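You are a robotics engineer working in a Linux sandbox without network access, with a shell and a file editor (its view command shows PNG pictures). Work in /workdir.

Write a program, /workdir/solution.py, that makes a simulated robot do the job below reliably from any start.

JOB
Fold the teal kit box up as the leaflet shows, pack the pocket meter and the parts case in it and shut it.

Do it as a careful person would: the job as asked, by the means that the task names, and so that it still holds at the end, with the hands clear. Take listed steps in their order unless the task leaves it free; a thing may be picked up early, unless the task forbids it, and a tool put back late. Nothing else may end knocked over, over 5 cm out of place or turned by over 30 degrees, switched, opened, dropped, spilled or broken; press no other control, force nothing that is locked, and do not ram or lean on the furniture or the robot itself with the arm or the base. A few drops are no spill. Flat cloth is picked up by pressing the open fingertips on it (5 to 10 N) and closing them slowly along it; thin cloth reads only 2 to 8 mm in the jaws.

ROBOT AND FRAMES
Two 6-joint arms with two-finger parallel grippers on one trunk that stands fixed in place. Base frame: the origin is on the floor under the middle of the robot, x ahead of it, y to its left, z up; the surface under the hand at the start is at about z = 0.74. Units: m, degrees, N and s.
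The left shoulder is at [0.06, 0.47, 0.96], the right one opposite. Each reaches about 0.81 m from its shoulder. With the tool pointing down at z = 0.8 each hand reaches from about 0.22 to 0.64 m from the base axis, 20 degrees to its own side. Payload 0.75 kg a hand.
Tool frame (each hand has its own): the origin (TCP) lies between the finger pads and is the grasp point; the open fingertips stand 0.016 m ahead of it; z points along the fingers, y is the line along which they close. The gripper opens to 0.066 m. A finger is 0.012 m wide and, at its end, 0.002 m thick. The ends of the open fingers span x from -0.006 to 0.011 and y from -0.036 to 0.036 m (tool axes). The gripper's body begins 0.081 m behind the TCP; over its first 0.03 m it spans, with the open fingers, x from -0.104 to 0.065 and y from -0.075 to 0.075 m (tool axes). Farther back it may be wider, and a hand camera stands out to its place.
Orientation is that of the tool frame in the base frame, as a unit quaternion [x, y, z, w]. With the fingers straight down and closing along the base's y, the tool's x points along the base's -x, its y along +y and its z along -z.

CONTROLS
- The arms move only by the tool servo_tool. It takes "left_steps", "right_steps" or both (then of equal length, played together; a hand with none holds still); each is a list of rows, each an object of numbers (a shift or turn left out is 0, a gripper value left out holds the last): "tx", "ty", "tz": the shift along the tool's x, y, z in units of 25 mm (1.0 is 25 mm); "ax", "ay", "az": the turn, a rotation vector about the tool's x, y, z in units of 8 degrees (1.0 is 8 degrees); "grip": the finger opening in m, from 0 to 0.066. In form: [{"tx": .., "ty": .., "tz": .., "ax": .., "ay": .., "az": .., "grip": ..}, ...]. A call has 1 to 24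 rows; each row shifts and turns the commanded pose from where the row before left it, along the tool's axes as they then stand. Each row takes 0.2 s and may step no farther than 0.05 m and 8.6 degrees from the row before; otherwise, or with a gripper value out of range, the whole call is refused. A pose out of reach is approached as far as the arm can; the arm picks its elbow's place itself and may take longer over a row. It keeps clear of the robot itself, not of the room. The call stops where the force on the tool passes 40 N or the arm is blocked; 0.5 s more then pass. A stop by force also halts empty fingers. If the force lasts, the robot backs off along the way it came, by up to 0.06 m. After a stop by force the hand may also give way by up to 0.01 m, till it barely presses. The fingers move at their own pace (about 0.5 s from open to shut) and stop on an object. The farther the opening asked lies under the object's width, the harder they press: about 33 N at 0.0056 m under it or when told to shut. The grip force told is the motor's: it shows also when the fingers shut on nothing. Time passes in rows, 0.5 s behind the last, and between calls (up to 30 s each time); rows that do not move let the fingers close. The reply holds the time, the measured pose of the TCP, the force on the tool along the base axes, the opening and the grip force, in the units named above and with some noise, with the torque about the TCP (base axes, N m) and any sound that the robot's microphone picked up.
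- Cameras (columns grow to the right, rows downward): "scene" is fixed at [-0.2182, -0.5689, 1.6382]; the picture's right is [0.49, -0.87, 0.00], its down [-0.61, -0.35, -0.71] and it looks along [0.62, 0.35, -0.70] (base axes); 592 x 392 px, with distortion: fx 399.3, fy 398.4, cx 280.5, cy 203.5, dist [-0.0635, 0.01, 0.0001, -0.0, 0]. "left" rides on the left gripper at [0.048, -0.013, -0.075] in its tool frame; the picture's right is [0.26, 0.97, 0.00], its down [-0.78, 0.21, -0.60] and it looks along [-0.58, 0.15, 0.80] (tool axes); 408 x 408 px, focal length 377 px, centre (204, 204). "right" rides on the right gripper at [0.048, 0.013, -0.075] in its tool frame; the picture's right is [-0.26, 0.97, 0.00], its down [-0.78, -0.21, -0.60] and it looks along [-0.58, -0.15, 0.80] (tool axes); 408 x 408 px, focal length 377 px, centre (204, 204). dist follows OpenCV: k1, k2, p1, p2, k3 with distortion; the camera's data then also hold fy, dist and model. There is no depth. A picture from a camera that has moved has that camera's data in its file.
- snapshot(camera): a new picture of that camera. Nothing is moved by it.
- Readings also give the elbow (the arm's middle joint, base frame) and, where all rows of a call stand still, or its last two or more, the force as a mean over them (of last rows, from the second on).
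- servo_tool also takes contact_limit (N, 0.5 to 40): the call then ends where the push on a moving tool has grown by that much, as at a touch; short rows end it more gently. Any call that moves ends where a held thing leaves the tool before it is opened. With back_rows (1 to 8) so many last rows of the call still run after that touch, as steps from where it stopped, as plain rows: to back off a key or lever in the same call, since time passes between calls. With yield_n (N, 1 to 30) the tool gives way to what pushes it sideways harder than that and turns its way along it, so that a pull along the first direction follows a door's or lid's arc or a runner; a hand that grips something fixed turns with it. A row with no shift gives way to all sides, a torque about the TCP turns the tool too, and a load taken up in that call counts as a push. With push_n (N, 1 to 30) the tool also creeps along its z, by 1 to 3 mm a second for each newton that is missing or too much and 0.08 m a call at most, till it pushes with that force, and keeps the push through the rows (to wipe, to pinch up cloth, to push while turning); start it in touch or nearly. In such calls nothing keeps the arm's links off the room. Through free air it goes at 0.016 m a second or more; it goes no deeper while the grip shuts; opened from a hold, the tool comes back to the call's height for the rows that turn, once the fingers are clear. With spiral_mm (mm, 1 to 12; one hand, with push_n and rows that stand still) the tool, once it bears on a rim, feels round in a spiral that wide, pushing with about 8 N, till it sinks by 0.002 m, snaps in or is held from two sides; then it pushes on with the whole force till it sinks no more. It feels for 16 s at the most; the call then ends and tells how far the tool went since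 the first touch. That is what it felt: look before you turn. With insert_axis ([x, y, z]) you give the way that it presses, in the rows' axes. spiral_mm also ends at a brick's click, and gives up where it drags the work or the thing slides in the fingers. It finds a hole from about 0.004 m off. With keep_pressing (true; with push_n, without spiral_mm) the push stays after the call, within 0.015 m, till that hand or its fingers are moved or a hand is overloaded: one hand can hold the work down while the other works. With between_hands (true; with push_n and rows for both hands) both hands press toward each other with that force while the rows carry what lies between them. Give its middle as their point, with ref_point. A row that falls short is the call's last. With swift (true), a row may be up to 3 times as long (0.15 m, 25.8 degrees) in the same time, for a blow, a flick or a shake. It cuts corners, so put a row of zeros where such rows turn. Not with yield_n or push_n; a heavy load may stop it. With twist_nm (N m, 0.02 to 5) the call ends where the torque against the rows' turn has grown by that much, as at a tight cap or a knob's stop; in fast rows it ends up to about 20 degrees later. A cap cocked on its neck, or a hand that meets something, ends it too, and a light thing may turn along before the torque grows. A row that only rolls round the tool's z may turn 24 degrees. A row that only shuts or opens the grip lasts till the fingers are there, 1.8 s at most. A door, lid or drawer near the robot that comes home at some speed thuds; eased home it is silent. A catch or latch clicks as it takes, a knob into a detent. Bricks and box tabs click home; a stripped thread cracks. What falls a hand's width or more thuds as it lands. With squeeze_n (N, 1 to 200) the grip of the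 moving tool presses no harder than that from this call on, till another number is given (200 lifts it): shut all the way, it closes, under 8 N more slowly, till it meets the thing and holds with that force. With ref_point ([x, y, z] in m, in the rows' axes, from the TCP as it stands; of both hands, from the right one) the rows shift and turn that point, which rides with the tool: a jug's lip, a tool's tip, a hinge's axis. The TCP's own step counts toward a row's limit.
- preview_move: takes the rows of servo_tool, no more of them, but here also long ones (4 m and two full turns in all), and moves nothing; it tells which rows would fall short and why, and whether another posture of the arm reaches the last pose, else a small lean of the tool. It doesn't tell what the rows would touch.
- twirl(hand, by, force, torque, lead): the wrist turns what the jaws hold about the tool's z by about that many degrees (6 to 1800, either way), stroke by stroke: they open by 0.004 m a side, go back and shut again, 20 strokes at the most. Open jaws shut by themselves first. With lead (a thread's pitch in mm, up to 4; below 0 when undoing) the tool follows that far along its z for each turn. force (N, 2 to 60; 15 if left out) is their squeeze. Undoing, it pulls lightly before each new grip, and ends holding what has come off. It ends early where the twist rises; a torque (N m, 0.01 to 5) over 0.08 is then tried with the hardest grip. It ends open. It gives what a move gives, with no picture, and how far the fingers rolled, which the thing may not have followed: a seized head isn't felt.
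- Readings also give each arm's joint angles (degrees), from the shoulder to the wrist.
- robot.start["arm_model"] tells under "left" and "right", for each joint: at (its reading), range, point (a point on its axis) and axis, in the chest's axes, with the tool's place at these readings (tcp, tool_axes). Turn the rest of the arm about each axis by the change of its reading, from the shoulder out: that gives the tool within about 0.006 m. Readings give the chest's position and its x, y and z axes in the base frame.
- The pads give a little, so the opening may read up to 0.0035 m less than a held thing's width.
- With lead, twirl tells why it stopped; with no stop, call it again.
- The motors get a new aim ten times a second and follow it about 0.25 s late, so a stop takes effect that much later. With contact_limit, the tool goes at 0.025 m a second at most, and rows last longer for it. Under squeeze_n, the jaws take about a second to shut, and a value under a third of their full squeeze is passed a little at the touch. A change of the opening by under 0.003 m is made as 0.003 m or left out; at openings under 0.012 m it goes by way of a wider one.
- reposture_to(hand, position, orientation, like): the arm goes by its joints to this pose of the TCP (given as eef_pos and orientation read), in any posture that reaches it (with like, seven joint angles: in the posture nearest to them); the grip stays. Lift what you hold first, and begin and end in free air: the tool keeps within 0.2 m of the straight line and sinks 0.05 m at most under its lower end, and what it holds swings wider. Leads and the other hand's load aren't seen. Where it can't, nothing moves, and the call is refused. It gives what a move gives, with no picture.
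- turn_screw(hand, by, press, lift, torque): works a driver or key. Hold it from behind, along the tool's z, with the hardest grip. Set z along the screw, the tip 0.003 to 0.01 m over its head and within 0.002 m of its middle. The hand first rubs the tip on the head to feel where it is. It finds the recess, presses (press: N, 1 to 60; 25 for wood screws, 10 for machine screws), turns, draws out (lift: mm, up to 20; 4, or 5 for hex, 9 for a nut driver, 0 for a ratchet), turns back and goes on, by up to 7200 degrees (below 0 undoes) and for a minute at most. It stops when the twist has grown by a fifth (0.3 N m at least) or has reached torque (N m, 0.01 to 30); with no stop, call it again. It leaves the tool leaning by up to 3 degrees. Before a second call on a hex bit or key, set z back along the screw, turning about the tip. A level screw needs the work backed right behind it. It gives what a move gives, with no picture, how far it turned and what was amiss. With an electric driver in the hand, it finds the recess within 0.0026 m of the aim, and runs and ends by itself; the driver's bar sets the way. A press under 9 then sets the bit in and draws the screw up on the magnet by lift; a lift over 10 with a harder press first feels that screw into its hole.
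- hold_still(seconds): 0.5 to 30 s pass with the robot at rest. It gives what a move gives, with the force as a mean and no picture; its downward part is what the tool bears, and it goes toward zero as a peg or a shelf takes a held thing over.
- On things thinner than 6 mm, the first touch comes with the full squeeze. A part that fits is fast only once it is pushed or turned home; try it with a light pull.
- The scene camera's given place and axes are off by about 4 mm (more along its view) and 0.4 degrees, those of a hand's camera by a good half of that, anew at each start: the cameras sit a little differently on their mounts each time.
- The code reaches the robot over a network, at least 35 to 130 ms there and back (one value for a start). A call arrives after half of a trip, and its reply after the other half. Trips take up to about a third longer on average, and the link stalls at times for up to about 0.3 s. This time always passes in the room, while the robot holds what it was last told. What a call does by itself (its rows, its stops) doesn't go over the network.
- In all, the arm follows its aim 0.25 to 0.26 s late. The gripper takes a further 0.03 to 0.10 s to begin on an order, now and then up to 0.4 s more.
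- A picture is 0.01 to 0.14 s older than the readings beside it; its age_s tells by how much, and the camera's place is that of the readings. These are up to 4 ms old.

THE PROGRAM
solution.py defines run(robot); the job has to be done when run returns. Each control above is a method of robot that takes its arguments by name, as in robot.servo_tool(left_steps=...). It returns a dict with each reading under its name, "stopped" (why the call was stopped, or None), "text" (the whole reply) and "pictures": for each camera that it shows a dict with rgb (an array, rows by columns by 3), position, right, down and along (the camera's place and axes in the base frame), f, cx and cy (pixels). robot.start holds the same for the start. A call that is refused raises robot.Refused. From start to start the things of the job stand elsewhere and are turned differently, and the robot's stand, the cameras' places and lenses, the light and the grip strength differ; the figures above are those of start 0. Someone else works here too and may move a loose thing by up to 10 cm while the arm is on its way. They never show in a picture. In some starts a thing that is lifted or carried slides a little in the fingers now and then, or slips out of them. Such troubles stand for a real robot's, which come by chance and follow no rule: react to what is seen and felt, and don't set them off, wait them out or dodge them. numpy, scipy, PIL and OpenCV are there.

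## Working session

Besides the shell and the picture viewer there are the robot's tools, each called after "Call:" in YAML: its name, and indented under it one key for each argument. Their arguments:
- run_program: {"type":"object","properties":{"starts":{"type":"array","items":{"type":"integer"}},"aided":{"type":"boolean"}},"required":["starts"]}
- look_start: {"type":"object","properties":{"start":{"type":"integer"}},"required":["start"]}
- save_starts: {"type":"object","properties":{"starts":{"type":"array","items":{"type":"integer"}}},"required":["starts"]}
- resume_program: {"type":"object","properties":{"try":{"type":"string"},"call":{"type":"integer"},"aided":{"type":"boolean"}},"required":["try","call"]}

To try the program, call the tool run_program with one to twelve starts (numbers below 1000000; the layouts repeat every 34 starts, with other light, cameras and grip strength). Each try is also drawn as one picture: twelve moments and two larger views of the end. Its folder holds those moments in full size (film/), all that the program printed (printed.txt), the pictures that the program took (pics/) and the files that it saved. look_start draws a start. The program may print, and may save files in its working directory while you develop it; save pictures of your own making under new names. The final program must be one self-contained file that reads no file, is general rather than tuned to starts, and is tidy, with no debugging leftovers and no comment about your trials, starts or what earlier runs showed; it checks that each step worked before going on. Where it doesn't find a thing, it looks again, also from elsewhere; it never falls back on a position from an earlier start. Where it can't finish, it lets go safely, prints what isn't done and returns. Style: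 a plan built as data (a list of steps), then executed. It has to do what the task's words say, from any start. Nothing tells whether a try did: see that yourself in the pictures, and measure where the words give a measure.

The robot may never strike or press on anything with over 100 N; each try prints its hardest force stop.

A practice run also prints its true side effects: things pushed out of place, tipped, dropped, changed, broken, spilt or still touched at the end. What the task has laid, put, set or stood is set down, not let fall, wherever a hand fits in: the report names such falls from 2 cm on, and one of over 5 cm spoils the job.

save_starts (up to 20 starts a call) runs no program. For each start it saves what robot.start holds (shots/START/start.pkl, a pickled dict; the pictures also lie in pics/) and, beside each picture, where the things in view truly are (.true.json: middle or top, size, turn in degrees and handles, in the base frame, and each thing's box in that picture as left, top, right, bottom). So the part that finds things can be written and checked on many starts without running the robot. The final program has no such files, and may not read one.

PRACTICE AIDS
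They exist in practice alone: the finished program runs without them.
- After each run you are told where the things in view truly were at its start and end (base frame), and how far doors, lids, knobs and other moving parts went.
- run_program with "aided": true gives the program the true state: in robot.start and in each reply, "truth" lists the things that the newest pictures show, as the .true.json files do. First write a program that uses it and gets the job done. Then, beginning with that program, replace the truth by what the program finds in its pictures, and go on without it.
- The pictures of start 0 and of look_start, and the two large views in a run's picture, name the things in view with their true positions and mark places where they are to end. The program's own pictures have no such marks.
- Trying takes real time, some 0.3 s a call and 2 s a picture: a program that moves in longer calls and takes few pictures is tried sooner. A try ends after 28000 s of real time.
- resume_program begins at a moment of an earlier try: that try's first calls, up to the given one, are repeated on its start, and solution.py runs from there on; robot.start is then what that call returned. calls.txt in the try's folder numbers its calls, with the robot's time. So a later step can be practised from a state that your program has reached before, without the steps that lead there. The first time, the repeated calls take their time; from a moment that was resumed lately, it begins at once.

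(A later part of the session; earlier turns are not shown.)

```bash
cd /workdir && ls && wc -l src/*.py && cat src/i_pack.py
```

```text
dev
mk
mont
o
pics
res
runs
s
shots
solution.py
src
start0
v
view
vv
   93 src/a_base.py
  172 src/b_card.py
   81 src/c_arm.py
  148 src/d_eyes.py
  201 src/e_find.py
  313 src/f_bot.py
  148 src/g_look.py
  373 src/h_fold.py
  114 src/i_pack.py
  160 src/j_plan.py
 1803 total
# ---------------------------------------------------------------- handling the items

GRIP_HEIGHT = 0.0055
LANE = np.mgrid[0.27:0.441:0.017, -0.53:0.421:0.019].reshape(2, -1).T       # where the hands work low down


def laden(arm):
    return 0.047 < arm.width < 0.056


def check_load(arm, name):
    if not laden(arm):
        raise Trouble(f'the {name} is not in the fingers')


def carry(bot, name, pose, floor, height):
    """Take an item by its long sides, bring it to an x, y and yaw at some height and set it down on a floor."""
    start = bot.items[name]
    hand = 'left' if start[1] > 0 else 'right'
    if pose[1] * SIDE[hand] < -0.15:
        hand = OTHER[hand]
    arm, options = bot.arms[hand], []
    for tilt in (0, 15, -15, 28, -28):
        for half_turn in (-180, 0, 180):
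            options += either_way_round([Way(np.r_[start[:2], TABLE + GRIP_HEIGHT], tool(start[2] + 90, tilt), OPEN),
                                         Way(np.r_[pose[:2], TABLE + GRIP_HEIGHT + floor], tool(pose[2] + 90 + half_turn, tilt), 0.046)])
    take, put = bot.choose(hand, options, thin=1, jump=200, first=0.0002)
    bot.fly(hand, shifted(take, UP * 0.07))
    for lower in (0.028, 0):
        if not lies_at(bot.snapshot(hand), name, start, 0.005):
            raise Trouble(f'the {name} is no longer where it was seen')
        bot.move(hand, shifted(take, UP * lower), 0.007, learn=True)
    take = take._replace(grip=put.grip)
    bot.run(hand, [take] * 4)
    try:
        outline = item_points(name, start)[:16]
        arm.load = np.c_[(outline - take.tip) @ take.axes, np.full(16, 0.004)]
        check_load(arm, name)
        bot.move(hand, shifted(take, UP * height))
        check_load(arm, name)
        bot.fly(hand, shifted(put, UP * (height - floor)))
        check_load(arm, name)
        if not lies_at(bot.snapshot(hand), name, pose, 0.014, height):
            raise Trouble(f'the {name} has shifted in the fingers')
        bot.move(hand, shifted(put, UP * 0.007), 0.008, learn=True)
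        bot.move(hand, shifted(put, UP * -0.0005), 0.004)
    except (Trouble, bot.robot.Refused):
        if laden(arm):                                          # back where it lay, before the fingers open
            bot.fly(hand, shifted(take, UP * height))
            bot.move(hand, take, 0.005)
        raise
    finally:
        arm.load = None
    bot.items[name] = np.array(pose)
    bot.run(hand, [put._replace(grip=0.058)] * 3)
    bot.rise(hand, height + 0.02)


def swept(card, poses):
    """Points of the table that the card passes over on its way through poses."""
    points = []
    for pose in poses:
        for card in sweep(card, pose, 0.03):
            points += [card.points(EDGE_PANEL[::2], EDGE_POINT[::2]), card.points(FACE_PANEL[::3], FACE_POINT[::3])]
    return np.concatenate(points)[:, :2]


def room_of(name, pose, tree):
    return tree.query(item_points(name, pose)[:16, :2])[0].min()


def keep_out(bot, poses, lane):
    return cKDTree(np.r_[swept(bot.card, poses), LANE[:len(LANE) * lane]])


def in_the_way(bot, name, poses, lane):
    return 0 if room_of(name, bot.items[name], keep_out(bot, poses, lane)) > 0.02 else 3


def park(bot, name, poses, lane):
    """Put an item on a bare spot of the bench that the blank and the hands do not need."""
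    side = np.sign(bot.items[name][1])
    hand = 'left' if side > 0 else 'right'
    bot.home(OTHER[hand])
    picture = bot.view(hand, np.array([0.44, 0.39 * side, TABLE]), -10 * side, 12, 0.4)
    bare = ((np.hypot(picture.green, picture.blue) < 0.14) & (picture.clear > 0)).astype(np.float32)
    now, later = keep_out(bot, poses, lane), keep_out(bot, PLACES, True)
    own, other = (cKDTree(item_points(n, bot.items[n])[:16, :2]) for n in sorted(ITEMS, key=lambda n: n != name))

    def merit(pose):
        points = np.concatenate([item_points(name, pose, margin)[:16] for margin in (-0.015, 0.008)])
        free = (sample(bare, picture.project(points), 0) > 0.5) | (own.query(points[:, :2])[0] < 0.035)
        return (3 * min(room_of(name, pose, now), 0.032) + min(room_of(name, pose, later), 0.035) + 0.1 * free.mean()
                + 3 * min(room_of(name, pose, other), 0.03) - 0.02 * np.hypot(pose[0] - 0.45, pose[1] - 0.35 * side)
                - (gap_to_leaflet(np.c_[points, np.full(len(points), 0.04)]) < 0))

    spots = [(x, y * side, yaw) for x in np.arange(0.28, 0.545, 0.02) for y in np.arange(0.3, 0.55, 0.015) for yaw in (0, 90)]
    carry(bot, name, max(spots, key=merit), 0, 0.045)


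def place_in_box(bot, name):
    """An item's x and y in the box frame, and its turn from lying lengthwise."""
    pose = bot.items[name]
    return np.r_[(np.r_[pose[:2], TABLE] - bot.card.centre) @ bot.card.axes[:, :2] * 1000, (pose[2] - bot.card.yaw) % 180 - 90]


def off_berth(bot, name, y):
    return max(abs(place_in_box(bot, name) - (0, y, 0)) / (20, 7, 8))


def pack(bot, name, y):
    carry(bot, name, (*bot.card.at(0, y)[:2], bot.card.yaw + 90), 0.003, 0.075)
```

```bash
cd /workdir && cat src/e_find.py src/j_plan.py
```

```text
# ---------------------------------------------------------------- finding things

Item = namedtuple('Item', 'half_size radius colour')
ITEMS = {'pocket meter': Item(np.array([0.026, 0.049]), 0.005, lambda p: (p.blue < -0.25) & (abs(p.green) < 0.17)),
         'parts case': Item(np.array([0.0255, 0.0465]), 0.002, lambda p: (p.blue > 0.14) & (p.green < -0.07))}
ITEM_HEIGHT = 0.017
Sighting = namedtuple('Sighting', 'card share')         # the share of the card's edges in view that were found


def only(matches, chosen):
    return Matches(*(field[chosen] for field in matches))


def hanging_on(names):
    """Which panels move when these creases bend."""
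    moved = set(names)
    for name, panel in PANELS.items():
        if panel.parent in moved:
            moved.add(name)
    return np.array([name in moved for name in NAMES])


def silhouette(card, eye):
    """Points that must look teal from the eye and points just around them that must not, with their signs."""
    faces = card.visible_faces(eye)[0][::3]
    samples, lift = card.visible_edges(eye)
    ring = card.points(EDGE_PANEL[samples], EDGE_POINT[samples] + EDGE_NORMAL[samples] * 12, lift)[::2]
    ring = ring[np.isinf(card.behind(eye, ring, -1))]
    return np.r_[faces, ring], np.r_[np.ones(len(faces)), -np.ones(len(ring))]


def search_card(card, pictures, span, yaw_span, step):
    """The card moved to where its silhouette fits the pictures best, and the share of points that agree."""
    shifts = np.mgrid[-span:span + 1e-6:step, -span:span + 1e-6:step, 0:1].reshape(3, -1).T
    yaws = np.arange(-yaw_span, yaw_span + 1e-6, step * 300)
    scores, count = np.zeros((len(yaws), len(shifts))), 0
    for picture in pictures:
        points, signs = silhouette(card, picture.camera.eye)
        count += len(signs)
        for i, yaw in enumerate(yaws):
            moved = (points - card.centre) @ rot_z(yaw).T + card.centre + shifts[:, None]
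            scores[i] += sample(picture.votes, picture.project(moved), 0, 0) @ signs
    i, k = np.unravel_index(scores.argmax(), scores.shape)
    return card.placed(card.state[:3] + (*shifts[k, :2], yaws[i])), 2 * scores[i, k] / max(count, 1)


def register(picture, card):
    """Matches of the card's edges in a picture whose camera may be some degrees off, or None."""
    eye, axes = picture.camera
    sights, votes = picture.sights(14)
    origin = (eye - card.at(0, 0, 3)) @ card.axes * 1000

    def covered(swivel):
        rays = sights @ (card.axes.T @ axes @ turn(swivel)).T
        return votes @ on_blank(origin[:2] - rays[:, :2] * origin[2] / np.minimum(rays[:, 2:], -0.01))

    shift = np.r_[0, 0, 0, max(np.mgrid[-9:9.1:1.5, -9:9.1:1.5, -9:9.1:3].reshape(3, -1).T, key=covered)]

    def camera(x):
        return Camera(eye + x[:3], axes @ turn(x[3:]))

    for reach in (16, 12, 8, 5, 3, 2):
        matches, found = picture.edges(card, camera(shift), reach)
        matches = only(matches, found)
        shift = solve(lambda x: picture.misfit(card, camera(x), matches), shift, np.zeros(6),
                      np.r_[[0.02] * 3, [6] * 3], reach / 4)
    return matches if found.sum() > max(50, 0.6 * len(found)) else None


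def calibrate(views, card, mounts):
    """Both hands' errors and the card's place from (picture, matches) pairs, and each picture's misfit (up to 1 is good)."""
    size = len(ERROR_SIGMA)
    errors = np.zeros((2, size))
    errors[:, MOUNT] = [mounts[hand] for hand in HANDS]
    mean = np.r_[card.state[:3], errors.ravel(), np.zeros(6 * len(views))]
    sigma = np.r_[0.02, 0.02, 3, ERROR_SIGMA, ERROR_SIGMA, np.tile(SLACK_SIGMA, len(views))]

    def unpack(x):
        return card.placed(x[:3]), dict(zip(HANDS, x[3:3 + 2 * size].reshape(2, -1))), x[3 + 2 * size:].reshape(-1, 6)

    def misfits(x):
        placed, errors, slacks = unpack(x)
        return [picture.misfit(placed, picture.placed(errors[picture.hand], slack), matches)
                for (picture, matches), slack in zip(views, slacks)]

    x = mean
    for scale in (20, 5, 1.5, 1):
        x = solve(lambda x: np.concatenate(misfits(x)), x, mean, sigma, scale, 1)
    placed, errors, slacks = unpack(x)
    return placed, errors, np.array([max(np.median(abs(misfit)) / 0.6, max(abs(slack / SLACK_SIGMA)) / 4)
                                     for misfit, slack in zip(misfits(x), slacks)])


def fit_card(picture, error, card, sigma, reaches, ignore=None):
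    """The card's state fitted to the edges in a hand's picture; the picture's camera is refined with it."""
    size = len(card.state)
    x = mean = np.r_[card.state, np.zeros(6)]
    for reach in reaches:
        matches, found = picture.edges(Card(x[:size]), picture.placed(error, x[size:]), reach)
        if ignore is not None:
            kept = ~ignore[EDGE_PANEL[matches.samples]]
            matches, found = only(matches, kept), found[kept]
        good = only(matches, found)
        x = solve(lambda x: picture.misfit(Card(x[:size]), picture.placed(error, x[size:]), good),
                  x, mean, np.r_[sigma, SLACK_SIGMA], max(1, reach / 4), 1)
    card, picture.camera = Card(x[:size]), picture.placed(error, x[size:])
    found &= abs(picture.misfit(card, picture.camera, matches)) < 1.5
    return Sighting(card, found.sum() / max(len(found), 75))


def likeness(picture, card, ignore):
    """How well the card explains the picture: by the edges that are found and by the teal that it covers."""
    matches, found = picture.edges(card, picture.camera, 3)
    (eye, axes), (sights, votes) = picture.camera, picture.sights(11)
    covered = np.isfinite(card.behind(eye, eye + sights @ axes.T, -1))
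    return (found - 0.5)[~ignore[EDGE_PANEL[matches.samples]]].sum() + 1.5 * votes @ covered


def track(picture, error, card, scans):
    """The card in a hand's picture.  Each scan lists alternative angles of some creases that may have moved."""
    def fit(start, loose, reaches, ignore=None, others=0.0):
        creases = [8 if name in loose else 0 if name == 'base' or name.startswith('tab') else others for name in NAMES]
        return fit_card(picture, error, start, np.r_[0.01, 0.01, 3, creases], reaches, ignore)

    moving = [{name for angles in scan for name in angles} for scan in scans]
    card = fit(card, (), (16, 10, 6), hanging_on(set().union(*moving))).card
    for k, scan in enumerate(scans):
        later = hanging_on(set().union(*moving[k + 1:]))
        likely = sorted((card.bent(angles) for angles in scan), key=lambda c: -likeness(picture, c, later))[:3]
        fits = []
        for start in [card] + likely:
            fitted = fit(start, moving[k], (9, 5, 3), later).card
            fits.append((likeness(picture, fitted, later) + 5 * (start is card), fitted))
        card = max(fits, key=lambda entry: entry[0])[1]
    return fit(card, set().union(*moving), (6, 4, 3, 2), others=1.5)


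def item_blobs(picture, name):
    """Patches of an item's colour on the table, the most alike in size first: their poses and outlines."""
    xs, ys = np.arange(0.15, 0.75, 0.002), np.arange(-0.7, 0.7, 0.002)
    colour = (ITEMS[name].colour(picture) & (picture.light > 0.7)).astype(np.float32)
    mask = (picture.from_above(colour, xs, ys, TABLE + ITEM_HEIGHT) > 0.3).astype(np.uint8)
    blobs = []
    for contour in cv2.findContours(cv2.dilate(mask, np.ones((5, 5))), cv2.RETR_EXTERNAL, cv2.CHAIN_APPROX_NONE)[0]:
        corners = cv2.boxPoints(cv2.minAreaRect(contour))[:, ::-1] * 0.002 + (xs[0], ys[0])
        short, long = sorted(np.diff(corners[:3], axis=0), key=np.linalg.norm)
        size = np.linalg.norm([short, long], axis=1) - 0.008
        if size[1] > 0.03:
            pose = np.r_[corners.mean(0), np.degrees(np.arctan2(-long[0], long[1]))]
            blobs.append((abs(size - 2 * ITEMS[name].half_size).sum(), pose, corners))
    return [blob[1:] for blob in sorted(blobs, key=lambda blob: blob[0])]


def item_points(name, pose, margin=0.0):
    """Points round an item's rounded corners, at its foot and at its top."""
    half, radius, _ = ITEMS[name]
    ways = polar(np.arange(11.25, 360, 22.5)).T
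    outline = (np.sign(ways) * (half - radius) + ways * (radius + margin)) @ rot_z(pose[2])[:2, :2].T + pose[:2]
    return np.array([(*point, TABLE + z) for z in (0.004, ITEM_HEIGHT) for point in outline])


def item_pixels(picture, name):
    rows, columns = np.nonzero(cv2.medianBlur((ITEMS[name].colour(picture) & (picture.light > 0.7)).astype(np.uint8), 3))
    return np.c_[columns, rows]


def lies_at(picture, name, pose, slack, height=0.0):
    """Whether an item's colour keeps to its outline at a pose and reaches those of its corners that are in view."""
    def outline(margin):
        return picture.project(item_points(name, pose, margin) + UP * height)

    ways, coloured = polar(np.arange(0, 360, 10)), item_pixels(picture, name)
    inside, near = ((coloured @ ways <= (outline(margin) @ ways).max(0)).all(1).sum() for margin in (slack, slack + 0.025))
    if inside < max(300, 0.9 * near):
        return False
    corners = outline(0)[17::4]
    leeway = np.linalg.norm(outline(slack + 0.003)[17::4] - corners, axis=1)
    return not any((cKDTree(coloured).query(corners)[0] > 1.3 * leeway) & (sample(picture.clear, corners, 0, 0) > 0))


def fit_item(picture, name):
    """An item's x, y and yaw (of its short side) if the picture shows all of it, else None."""
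    ways = polar(np.arange(0, 360, 10))
    coloured = item_pixels(picture, name)
    for pose, corners in item_blobs(picture, name)[:3]:
        border = picture.project(np.c_[corners, np.full(4, TABLE + ITEM_HEIGHT)])
        starts, _, normals = sides_of(border)
        own = coloured[((starts * normals).sum(1) - coloured @ normals.T).min(1) > 0]
        if len(own) < 100:
            continue
        extent = (own @ ways).max(0) + 0.5

        def misfit(x):
            return (picture.project(item_points(name, x)) @ ways).max(0) - extent

        pose = solve(misfit, pose, pose, np.array([0.02, 0.02, 20]), 2, 4)
        if np.percentile(abs(misfit(pose)), 80) * np.linalg.norm(picture.camera.eye - (*pose[:2], TABLE)) / picture.focal[0] < 0.0035:
            return pose
    return None


# ---------------------------------------------------------------- the plan
# A step: what to look at, how far its goal is missed (up to 1 is good), the action and how often to try it,
# where the blank has to lie for that and which hand holds it down.

Step = namedtuple('Step', 'text look miss act tries place hold', defaults=(4, None, None))
NEAR_PLACE, FAR_PLACE, LAST_PLACE = PLACES = [(0.396, 0.1, 0), (0.358, 0.1, 0), (0.372, 0.02, 0)]
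BERTHS = {'pocket meter': 28, 'parts case': -39}                # Y in the box


def does(function, *arguments):
    return lambda bot: function(bot, *arguments)


def seeing(view, *scans):
    return does(Worker.look, view, scans)


def scan(name, low, high, step=5):
    return [{name: angle} for angle in np.arange(low, high + 1, step)]


def at_least(measure, least, slack):
    """A goal that is met at least, and will do up to slack under it."""
    return lambda bot: 1 + (least - measure(bot.card)) / slack


def bent(name, least, slack):
    return at_least(lambda card: card[name], least, slack)


def off_place(bot, pose):
    return max(abs(bot.card.state[:3] - pose) / (0.01, 0.02, 3))


SEEING_ITEM = {name: does(Worker.look_for, name) for name in ITEMS}


def clearing_steps(poses, lane):
    return [Step(f'put the {name} out of the way', SEEING_ITEM[name],
                 does(in_the_way, name, poses, lane), does(park, name, poses, lane)) for name in ITEMS]


def placing_step(place):
    return Step('slide the blank within reach', seeing(View('left', (0, 30, 0), -90, 20, 0.36)),
                does(off_place, place), does(drag, place), 6)


def side_steps(side, place):
    name, hold = side_name(side), Hold('right', (-20 * side, -15, 3), 85 + 7 * side, 45, 0, 20)
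    look = seeing(View('left', (side * 100, 70, 10), -90 - side * 100, 30 - 5 * side, 0.26),
                  scan(name, 0, 110), *(scan(ear_name(side, end), -40, 20) for end in (FRONT, BACK)))
    return [Step(f'prise up the {name}', look, bent(name, 9, 2), does(prise_side, side), 8, place, hold),
            Step(f'raise the {name}', look, bent(name, 83.5, 3), does(raise_side, side), 4, place, hold)]


def ear_steps(hold, view, end):
    look = seeing(view, *(scan(ear_name(side, end), -42, 120, 6) for side in (FAR, NEAR)))
    return [Step(f'fold in the {ear_name(side, end)}', look, bent(ear_name(side, end), 85, 4),
                 does(fold_ear, view.hand, side, end), 4, LAST_PLACE, hold) for side in (FAR, NEAR)]


def front_steps():
    held = LAST_PLACE, BASE_HOLD
    look = seeing(View('left', (0, 120, 15), -30, 35, 0.28),
                  [{'front wall': wall, 'wall top': roll / 2, 'inner wall': roll / 2}
                   for wall in (0, 3, 6, 10, 15, 20, 30, 40, 50, 60, 70, 80, 90) for roll in (0, 8, 16, 30, 50, 70, 90, 120, 150, 180)])
    return [Step('prise up the front', look, at_least(lambda card: edge_height(card, 'inner wall', 189), 8, 2), prise_front, 8, *held),
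            Step('roll the front over the ears', look, at_least(front_roll, 160, 5), roll_front, 4, *held),
            Step('lock the front', look, lambda bot: 0 if bot.presses and bot.clicks >= 2 else 3, lock_front, 6)]


def lid_scan(slopes):
    return [{'back wall': slope * share, 'lid': slope * (1 - share)} for slope in slopes for share in (0.1, 0.4, 0.7, 1)]


def lid_steps():
    held = LAST_PLACE, Hold('left', (0, 28, 3), -90, 12, OPEN, 12)
    edge = seeing(View('right', (0, -250, 20), 90, 35, 0.33), lid_scan((0, 2, 4, 7, 10, 15, 20, 27, 35, 42, 50, 60)))
    whole = seeing(View('right', (0, -215, 65), 90, 20, 0.3), lid_scan(range(0, 60, 5)),
                   *(scan(wing_name(side), -20, 110) for side in (FAR, NEAR)), scan('flap', -30, 110))
    return [Step('prise up the lid', edge, at_least(lambda card: edge_height(card, 'flap', -339), 8, 2), prise_lid, 8, *held),
            Step('raise the lid', whole, at_least(lambda card: edge_height(card, 'lid', -299), 85, 20), raise_lid, 4, *held),
            *(Step(f'fold in the {wing_name(side)}', whole, bent(wing_name(side), 84, 4), does(fold_wing, side), 4, *held)
              for side in (FAR, NEAR)),
            Step('fold in the flap', whole, bent('flap', 77, 4), fold_flap, 4, *held)]


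def packing_step(name, y):
    def look(bot):
        bot.look(View('left', (0, 0, 20), -70, 20, 0.34))
        bot.look_for(name)

    return Step(f'pack the {name}', look, does(off_berth, name, y), does(pack, name, y), 6)


def shutting_step():
    look = seeing(View('right', (0, -70, 50), 35, 30, 0.4),
                  [{'back wall': wall, 'lid': lid} for wall in (0, 10, 20, 35, 50, 60, 70, 80, 90) for lid in range(0, 91, 10)])
    shut = at_least(lambda card: min(card['back wall'] + card['lid'] - 90, card['back wall'] + 3), 86, 2)
    return Step('shut the lid', look, shut, shut_lid, 5)


PLAN = [Step('find the blank', Worker.survey, lambda bot: 3 * (not bot.calibrated), lambda bot: None, 2),
        *(Step(f'find the {name}', SEEING_ITEM[name], lambda bot: 0, None, 2) for name in reversed(ITEMS)),
        *clearing_steps([NEAR_PLACE], False),
        placing_step(NEAR_PLACE),
        *clearing_steps(PLACES, True),
        *side_steps(NEAR, NEAR_PLACE),
        placing_step(FAR_PLACE),
        *side_steps(FAR, FAR_PLACE),
        placing_step(LAST_PLACE),
        *ear_steps(Hold('right', (0, -200, 3), 60, 15, OPEN, 10), View('left', (0, 100, 20), -90, 25, 0.3), FRONT),
        *ear_steps(Hold('left', (0, 165, 3), -60, 15, OPEN, 10), View('right', (0, -100, 20), 90, 25, 0.3), BACK),
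        *front_steps(),
        *lid_steps(),
        *(packing_step(name, y) for name, y in BERTHS.items()),
        shutting_step()]


def perform(bot, step):
    """Look, and slide, pin or act, until the step's goal is seen; tell whether it was."""
    tries, leeway = 0, 2.5
    for _ in range(step.tries + 7):
        try:
            if step.look not in bot.seen:
                step.look(bot)
                bot.seen.add(step.look)
            miss = step.miss(bot)
            if miss <= 1 or tries == step.tries:
                return miss <= 2
            bot.seen.clear()
            if step.place and off_place(bot, step.place) > leeway:
                drag(bot, step.place)
            elif not pinned(bot, step.hold):
                pin(bot, step.hold)
            else:
                tries += 1
                step.act(bot)
        except (Trouble, bot.robot.Refused) as trouble:
            print(f'{step.text}: {trouble}')
            bot.seen.clear()
            bot.withdraw()
            leeway = 1.2
    return False


def run(robot):
    bot = Worker(robot)
    for index, step in enumerate(PLAN):
        if not perform(bot, step):
            print('Not done:', '; '.join(step.text for step in PLAN[index:]))
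            break
    else:
        print('The box is folded, packed and shut.')
    for hand in HANDS:
        try:
            bot.release(hand)
            bot.home(hand)
        except (Trouble, robot.Refused) as trouble:
            print(f'the {hand} hand stays where it is: {trouble}')
```

```bash
cd /workdir && cat src/a_base.py src/b_card.py src/c_arm.py
```

```text
"""Fold the teal kit box, pack the pocket meter and the parts case in it and shut it.

The hand cameras are calibrated on the flat blank.  A hinged model of the card is fitted to their
pictures before and after every step, and each step of PLAN is repeated until its goal is seen.
Lengths are in metres in the base frame and in millimetres in the box frame; angles are in degrees.
"""
import re
from collections import namedtuple

import cv2
import numpy as np
from scipy.ndimage import map_coordinates
from scipy.spatial import cKDTree
from scipy.spatial.transform import Rotation

TABLE = 0.74
UP = np.array([0.0, 0.0, 1.0])
HANDS = ('left', 'right')
OTHER = {'left': 'right', 'right': 'left'}
SIDE = {'left': 1, 'right': -1}


class Trouble(Exception):
    """A step cannot go on as planned."""


# ---------------------------------------------------------------- geometry

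def unit(v):
    v = np.asarray(v, float)
    return v / np.linalg.norm(v, axis=-1, keepdims=True)


def polar(angle):
    return np.array([np.cos(np.radians(angle)), np.sin(np.radians(angle))])


def rot_x(angle):
    c, s = polar(angle)
    return np.array([[1, 0, 0], [0, c, -s], [0, s, c]])


def rot_y(angle):
    c, s = polar(angle)
    return np.array([[c, 0, s], [0, 1, 0], [-s, 0, c]])


def rot_z(angle):
    c, s = polar(angle)
    return np.array([[c, -s, 0], [s, c, 0], [0, 0, 1]])


def turn(vector):
    """Rotation matrix of a rotation vector."""
    return cv2.Rodrigues(np.radians(np.asarray(vector, float)))[0]


def turn_of(matrix):
    """Rotation vector of a rotation matrix."""
    return np.degrees(Rotation.from_matrix(matrix).as_rotvec())


def tool(heading, tilt):
    """Orientation of a tool that points down, tilted toward the heading, its jaws closing across it."""
    return rot_z(heading) @ rot_y(-tilt) @ np.diag([-1.0, 1.0, -1.0])


def aim(along, closing):
    """Orientation of a tool whose fingers point along one vector and close along another."""
    z = unit(along)
    y = unit(closing - z * np.dot(closing, z))
    return np.array([np.cross(y, z), y, z]).T


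def solve(residuals, start, mean, sigma, scale, rounds=2):
    """Robust Gauss-Newton fit with a Gaussian prior; parameters whose sigma is 0 stay as they are."""
    x = np.array(start, float)
    free = np.flatnonzero(sigma)
    for _ in range(rounds):
        r = residuals(x)
        jacobian = np.zeros((len(r), len(free)))
        for column, i in enumerate(free):
            moved = x.copy()
            moved[i] += 1e-3 * sigma[i]
            jacobian[:, column] = (residuals(moved) - r) / 1e-3
        offset, step = (x - mean)[free] / sigma[free], np.zeros(len(free))
        for _ in range(4):
            weighted = jacobian.T / (scale ** 2 + (r + jacobian @ step) ** 2) / 2
            step = -np.linalg.solve(weighted @ jacobian + np.eye(len(free)), weighted @ r + offset)
        x[free] += step * sigma[free]
    return x


# ---------------------------------------------------------------- the card
# Box frame: origin under the middle of the base, Y toward the front wall, X away from the robot.

Panel = namedtuple('Panel', 'parent crease outward outline')
HALF_CARD = 1.5
FAR, NEAR = 1, -1
FRONT, BACK = 1, -1


def side_name(side):
    return 'far side' if side == FAR else 'near side'


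def ear_name(side, end):
    return ('far ' if side == FAR else 'near ') + ('front ear' if end == FRONT else 'back ear')


def wing_name(side):
    return 'far wing' if side == FAR else 'near wing'


def cut_panels():
    """The panels of the flat blank, each after the one that it hangs on."""
    def strip(parent, y0, half0, y1, half1):
        outline = [(-half0, y0), (half0, y0), (half1, y1), (-half1, y1)]
        return Panel(parent, (0, y0), (0, np.sign(y1 - y0)), np.array(outline, float))

    panels = {'base': strip(None, -86.5, 86.5, 86.5, 86.5),
              'front wall': strip('base', 86.5, 88, 135.7, 88),
              'wall top': strip('front wall', 135.7, 84.5, 142.4, 84.5),
              'inner wall': strip('wall top', 142.4, 84, 189.1, 81),
              'back wall': strip('base', -86.5, 86.5, -135.6, 86.5),
              'lid': strip('back wall', -135.6, 82, -298.7, 82),
              'flap': strip('lid', -298.7, 77, -339.1, 65.3)}
    wall = np.array([(86.5, -83.3), (135.4, -83.3), (135.4, 83.3), (86.5, 83.3)])
    wing = np.array([(82, -141.5), (91, -143), (101, -150.7), (106, -157), (122.9, -187), (122.9, -275.7), (82, -292)])
    tab = np.array([(32, 189.1), (65, 189.1), (65, 192.2), (32, 192.2)])
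    for side in (FAR, NEAR):
        panels[side_name(side)] = Panel('base', (side * 86.5, 0), (side, 0), wall * (side, 1))
        panels[wing_name(side)] = Panel('lid', (side * 82, 0), (side, 0), wing * (side, 1))
        panels[f'tab {side}'] = Panel('inner wall', (0, 189.1), (0, 1), tab * (side, 1))
        for end, tip in ((FRONT, 142.8), (BACK, 139.7)):
            ear = np.array([(89.5, 83.3), (133.7, 83.3), (133.7, tip - 18.8), (123.5, tip), (89.5, tip)])
            panels[ear_name(side, end)] = Panel(side_name(side), (0, end * 83.3), (0, end), ear * (side, end))
    return panels


PANELS = cut_panels()
NAMES = list(PANELS)
SLOTS = [np.array([(30, 77.4), (66, 77.4), (66, 82), (30, 82)]) * (side, 1) for side in (FAR, NEAR)]


def sides_of(outline):
    """Starts, ends and outward normals of the sides of a convex outline."""
    ends = np.roll(outline, -1, axis=0)
    normals = unit(ends - outline)[:, ::-1] * (1, -1)
    return outline, ends, normals * np.sign(((outline - outline.mean(0)) * normals).sum(1))[:, None]


SIDES = [sides_of(panel.outline) for panel in PANELS.values()]


def depth_in(index, points):
    """How far flat points lie inside a panel; negative outside it."""
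    starts, _, normals = SIDES[index]
    return ((starts * normals).sum(1) - points @ normals.T).min(1)


def on_blank(points):
    return np.max([depth_in(i, points) for i in range(len(NAMES))], axis=0) >= 0


def sample_edges(spacing=5):
    """Points along all panel outlines: their panel, place, outward normal and whether the card is cut there."""
    outlines = [(i, sides, 1) for i, sides in enumerate(SIDES)] + [(0, sides_of(slot), -1) for slot in SLOTS]
    rows = []
    for index, sides, sign in outlines:
        for start, end, normal in zip(*sides):
            count = int(np.linalg.norm(end - start) / spacing)
            rows += [(index, *(start + (end - start) * (k + 0.5) / count), *(normal * sign), sign) for k in range(count)]
    rows = np.array(rows)
    points, normals = rows[:, 1:3], rows[:, 3:5]
    return rows[:, 0].astype(int), points, normals, ~on_blank(points + normals * 0.5) | (rows[:, 5] < 0)


def sample_faces(spacing=12):
    """Points well inside the panels: their panel and place."""
    grid = np.mgrid[-132:133:spacing, -336:190:spacing].reshape(2, -1).T.astype(float)
    inside = np.array([depth_in(i, grid) for i in range(len(NAMES))])
    keep = inside.max(0) > 4
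    return inside.argmax(0)[keep], grid[keep]


EDGE_PANEL, EDGE_POINT, EDGE_NORMAL, EDGE_CUT = sample_edges()
FACE_PANEL, FACE_POINT = sample_faces()


class Card:
    """The blank's state: x, y and yaw of its base, then the angle of each panel's crease."""

    def __init__(self, state):
        self.state = np.array(state, float)
        self.centre, self.yaw = np.array([*self.state[:2], TABLE]), self.state[2]
        self.axes = rot_z(self.yaw)
        self.x, self.y = self.axes[:, 0], self.axes[:, 1]
        turns, shifts = [self.axes], [self.at(0, 0, HALF_CARD)]
        for name in NAMES[1:]:
            parent, crease, outward, _ = PANELS[name]
            crease, k = np.array([*crease, 0]) / 1000, NAMES.index(parent)
            turns.append(turns[k] @ turn(np.array([outward[1], -outward[0], 0]) * self[name]))
            shifts.append(shifts[k] + (turns[k] - turns[-1]) @ crease)
        self.turns, self.shifts = np.array(turns), np.array(shifts)

    def __getitem__(self, name):
        return self.state[3 + NAMES.index(name)]

    def bent(self, angles):
        """The same card with some creases at other angles."""
        state = self.state.copy()
        for name, angle in angles.items():
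            state[3 + NAMES.index(name)] = angle
        return Card(state)

    def placed(self, pose):
        """The same card at another x, y and yaw."""
        return Card(np.r_[pose, self.state[3:]])

    def at(self, x, y, z=0.0):
        """Base-frame place of a point of the box frame."""
        return self.centre + self.axes @ np.array([x, y, z]) / 1000

    def vectors(self, panels, flat):
        return np.einsum('nij,nj->ni', self.turns[panels, :, :2], flat)

    def points(self, panels, flat, lift=0.0):
        """Base-frame places of points of the flat blank, lifted off their panel's middle plane."""
        return self.shifts[panels] + (self.vectors(panels, flat) + self.turns[panels, :, 2] * np.reshape(lift, (-1, 1))) / 1000

    def behind(self, eye, points, own):
        """How far beyond each point the ray from the eye first meets another panel (negative: before it)."""
        rays = points - eye
        first = np.full(len(points), np.inf)
        for i, (axes, shift) in enumerate(zip(self.turns, self.shifts)):
            origin, way = (eye - shift) @ axes, rays @ axes
            reach = -origin[2] / np.where(abs(way[:, 2]) < 1e-9, 1e-9, way[:, 2])
            hit = (reach > 0) & (own != i) & (depth_in(i, (origin[:2] + way[:, :2] * reach[:, None]) * 1000) > 0)
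            first = np.where(hit, np.minimum(first, reach), first)
        return (first - 1) * np.linalg.norm(rays, axis=1)

    def facing(self, eye, panels, flat):
        """Cosine between each point's panel normal and its way to the eye."""
        return (unit(eye - self.points(panels, flat)) * self.turns[panels, :, 2]).sum(1)

    def visible_edges(self, eye):
        """Edge samples where the eye sees a teal face end, and that face's lift."""
        facing = self.facing(eye, EDGE_PANEL, EDGE_POINT)
        lift = HALF_CARD * np.sign(facing)
        inner = self.points(EDGE_PANEL, EDGE_POINT - EDGE_NORMAL * 2, lift)
        outer = self.points(EDGE_PANEL, EDGE_POINT + EDGE_NORMAL * 2.5)
        ends_seen = EDGE_CUT & ((unit(eye - outer) * self.vectors(EDGE_PANEL, EDGE_NORMAL)).sum(1) > 0.35)
        beyond = self.behind(eye, outer, EDGE_PANEL)
        clear = (abs(facing) > 0.12) & (self.behind(eye, inner, EDGE_PANEL) > 0)
        seen = np.flatnonzero(clear & (np.isinf(beyond) | (ends_seen & (beyond > 0.008))))
        return seen, lift[seen]

    def visible_faces(self, eye):
        """Places of the face samples that the eye sees, and their panels."""
        points = self.points(FACE_PANEL, FACE_POINT, HALF_CARD * np.sign(self.facing(eye, FACE_PANEL, FACE_POINT)))
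        seen = self.behind(eye, points, FACE_PANEL) > 0
        return points[seen], FACE_PANEL[seen]


# ---------------------------------------------------------------- the arms

TIP = np.array([0.003, 0.0, 0.016])         # middle of the fingers' ends in the tool frame
UPPER_ARM, FOREARM, WRIST, ELBOW_SET = 0.30594, 0.3, 0.2, 11.31
Chain = namedtuple('Chain', 'tcp axes joint_axes joint_points')


def shoulder(hand):
    return np.array([0.06, 0.47 * SIDE[hand], 0.96])


def forward(hand, q):
    """Tool pose and joint axes at the six joint angles."""
    waist = rot_z(q[0])
    elbow = shoulder(hand) + waist @ rot_y(q[1]) @ np.array([0.06, 0, 0.3])
    forearm = waist @ rot_y(q[1] + q[2] - 90)
    wrist = elbow + forearm[:, 0] * FOREARM
    pitched = forearm @ rot_x(q[3]) @ rot_y(q[4])
    rolled = pitched @ rot_x(q[5])
    return Chain(wrist + WRIST * pitched[:, 0], rolled[:, ::-1] * (-1, 1, 1),
                 np.array([UP, waist[:, 1], waist[:, 1], forearm[:, 0], pitched[:, 1], pitched[:, 0]]),
                 np.array([shoulder(hand), shoulder(hand), elbow, wrist, wrist, wrist]))


def inverse(hand, tcp, axes):
    """Joint angles for a tool pose, or None out of reach."""
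    wrist = tcp - WRIST * axes[:, 2] - shoulder(hand)
    cosine = (wrist @ wrist - UPPER_ARM ** 2 - FOREARM ** 2) / (2 * UPPER_ARM * FOREARM)
    if abs(cosine) > 1:
        return None
    bend = np.arccos(cosine)
    lean = np.arctan2(np.hypot(*wrist[:2]), wrist[2]) - np.arctan2(FOREARM * np.sin(bend), UPPER_ARM + FOREARM * cosine)
    waist, lean, bend = np.degrees([np.arctan2(wrist[1], wrist[0]), lean, bend])
    forearm = rot_z(waist) @ rot_y(lean + bend - 90)
    z = forearm.T @ axes[:, 2]
    twist, pitch = np.degrees([np.arctan2(z[1], -z[2]), np.arccos(np.clip(z[0], -1, 1))])
    y = (forearm @ rot_x(twist) @ rot_y(pitch)).T @ axes[:, 1]
    return np.array([waist, lean - ELBOW_SET, bend + ELBOW_SET, twist, pitch, np.degrees(np.arctan2(y[2], y[1]))])


def gravity(hand, q):
    """Torque of the arm's own weight about each joint, in kg m."""
    tcp, axes, joint_axes, points = forward(hand, q)
    masses = [(0.54, points[2], 2), (1.0, (points[2] + points[3]) / 2, 3),
              (1.0, 0.6 * points[3] + 0.4 * tcp - 0.006 * axes[:, 0], 6)]
    torque = np.zeros(6)
    for mass, centre, joints in masses:
        torque[:joints] += mass * (np.cross(centre - points[:joints], -UP) * joint_axes[:joints]).sum(1)
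    return torque


def hull(hand, q, width):
    """Spheres (x, y, z, radius) that cover the fingers, the gripper with its cameras and the forearm."""
    tcp, axes, _, points = forward(hand, q)
    balls = []
    for s in (-1, 1):
        balls += [(0.003, s * (width / 2 + 0.001), 0.012, 0.004), (0.003, s * (width / 2 + 0.002), 0.002, 0.007)]
        for z, half, thick in ((-0.012, 0.006, 0.005), (-0.028, 0.009, 0.007), (-0.045, 0.012, 0.009), (-0.06, 0.016, 0.011)):
            balls += [(0.004 + k * half, s * (width / 2 + thick), z, thick + 0.002) for k in (-1, 1)]
    balls += [(x, y, -0.097, 0.02) for x in (-0.016, 0.016) for y in (-0.057, -0.028, 0, 0.028, 0.057)]
    balls += [(0.048, -0.013 * SIDE[hand], -0.08, 0.018), (-0.05, 0, -0.118, 0.02)]
    balls += [(-0.083, y, -0.108, 0.028) for y in (-0.008, 0.008)] + [(0, 0, z, 0.033) for z in (-0.13, -0.165, -0.2)]
    balls = np.array(balls)
    balls[:, :3] = tcp + balls[:, :3] @ axes.T
    return np.r_[balls, [[*(points[3] + (points[2] - points[3]) * t), 0.035] for t in (0.15, 0.3, 0.5, 0.7, 1)]]


def gap(balls, others):
    return (np.linalg.norm(balls[:, None, :3] - others[None, :, :3], axis=2) - balls[:, None, 3] - others[None, :, 3]).min()


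def gap_to_stand(balls):
    """Distance from the plate that the arms stand on."""
    return (np.hypot(np.maximum(balls[:, 0] - 0.18, 0), np.maximum(balls[:, 2] - 0.835, 0)) - balls[:, 3]).min()


def read_joints(reply, hand):
    axes = Rotation.from_quat(reply[hand + '_orientation']).as_matrix()
    return inverse(hand, np.array(reply[hand + '_eef_pos']), axes)
```

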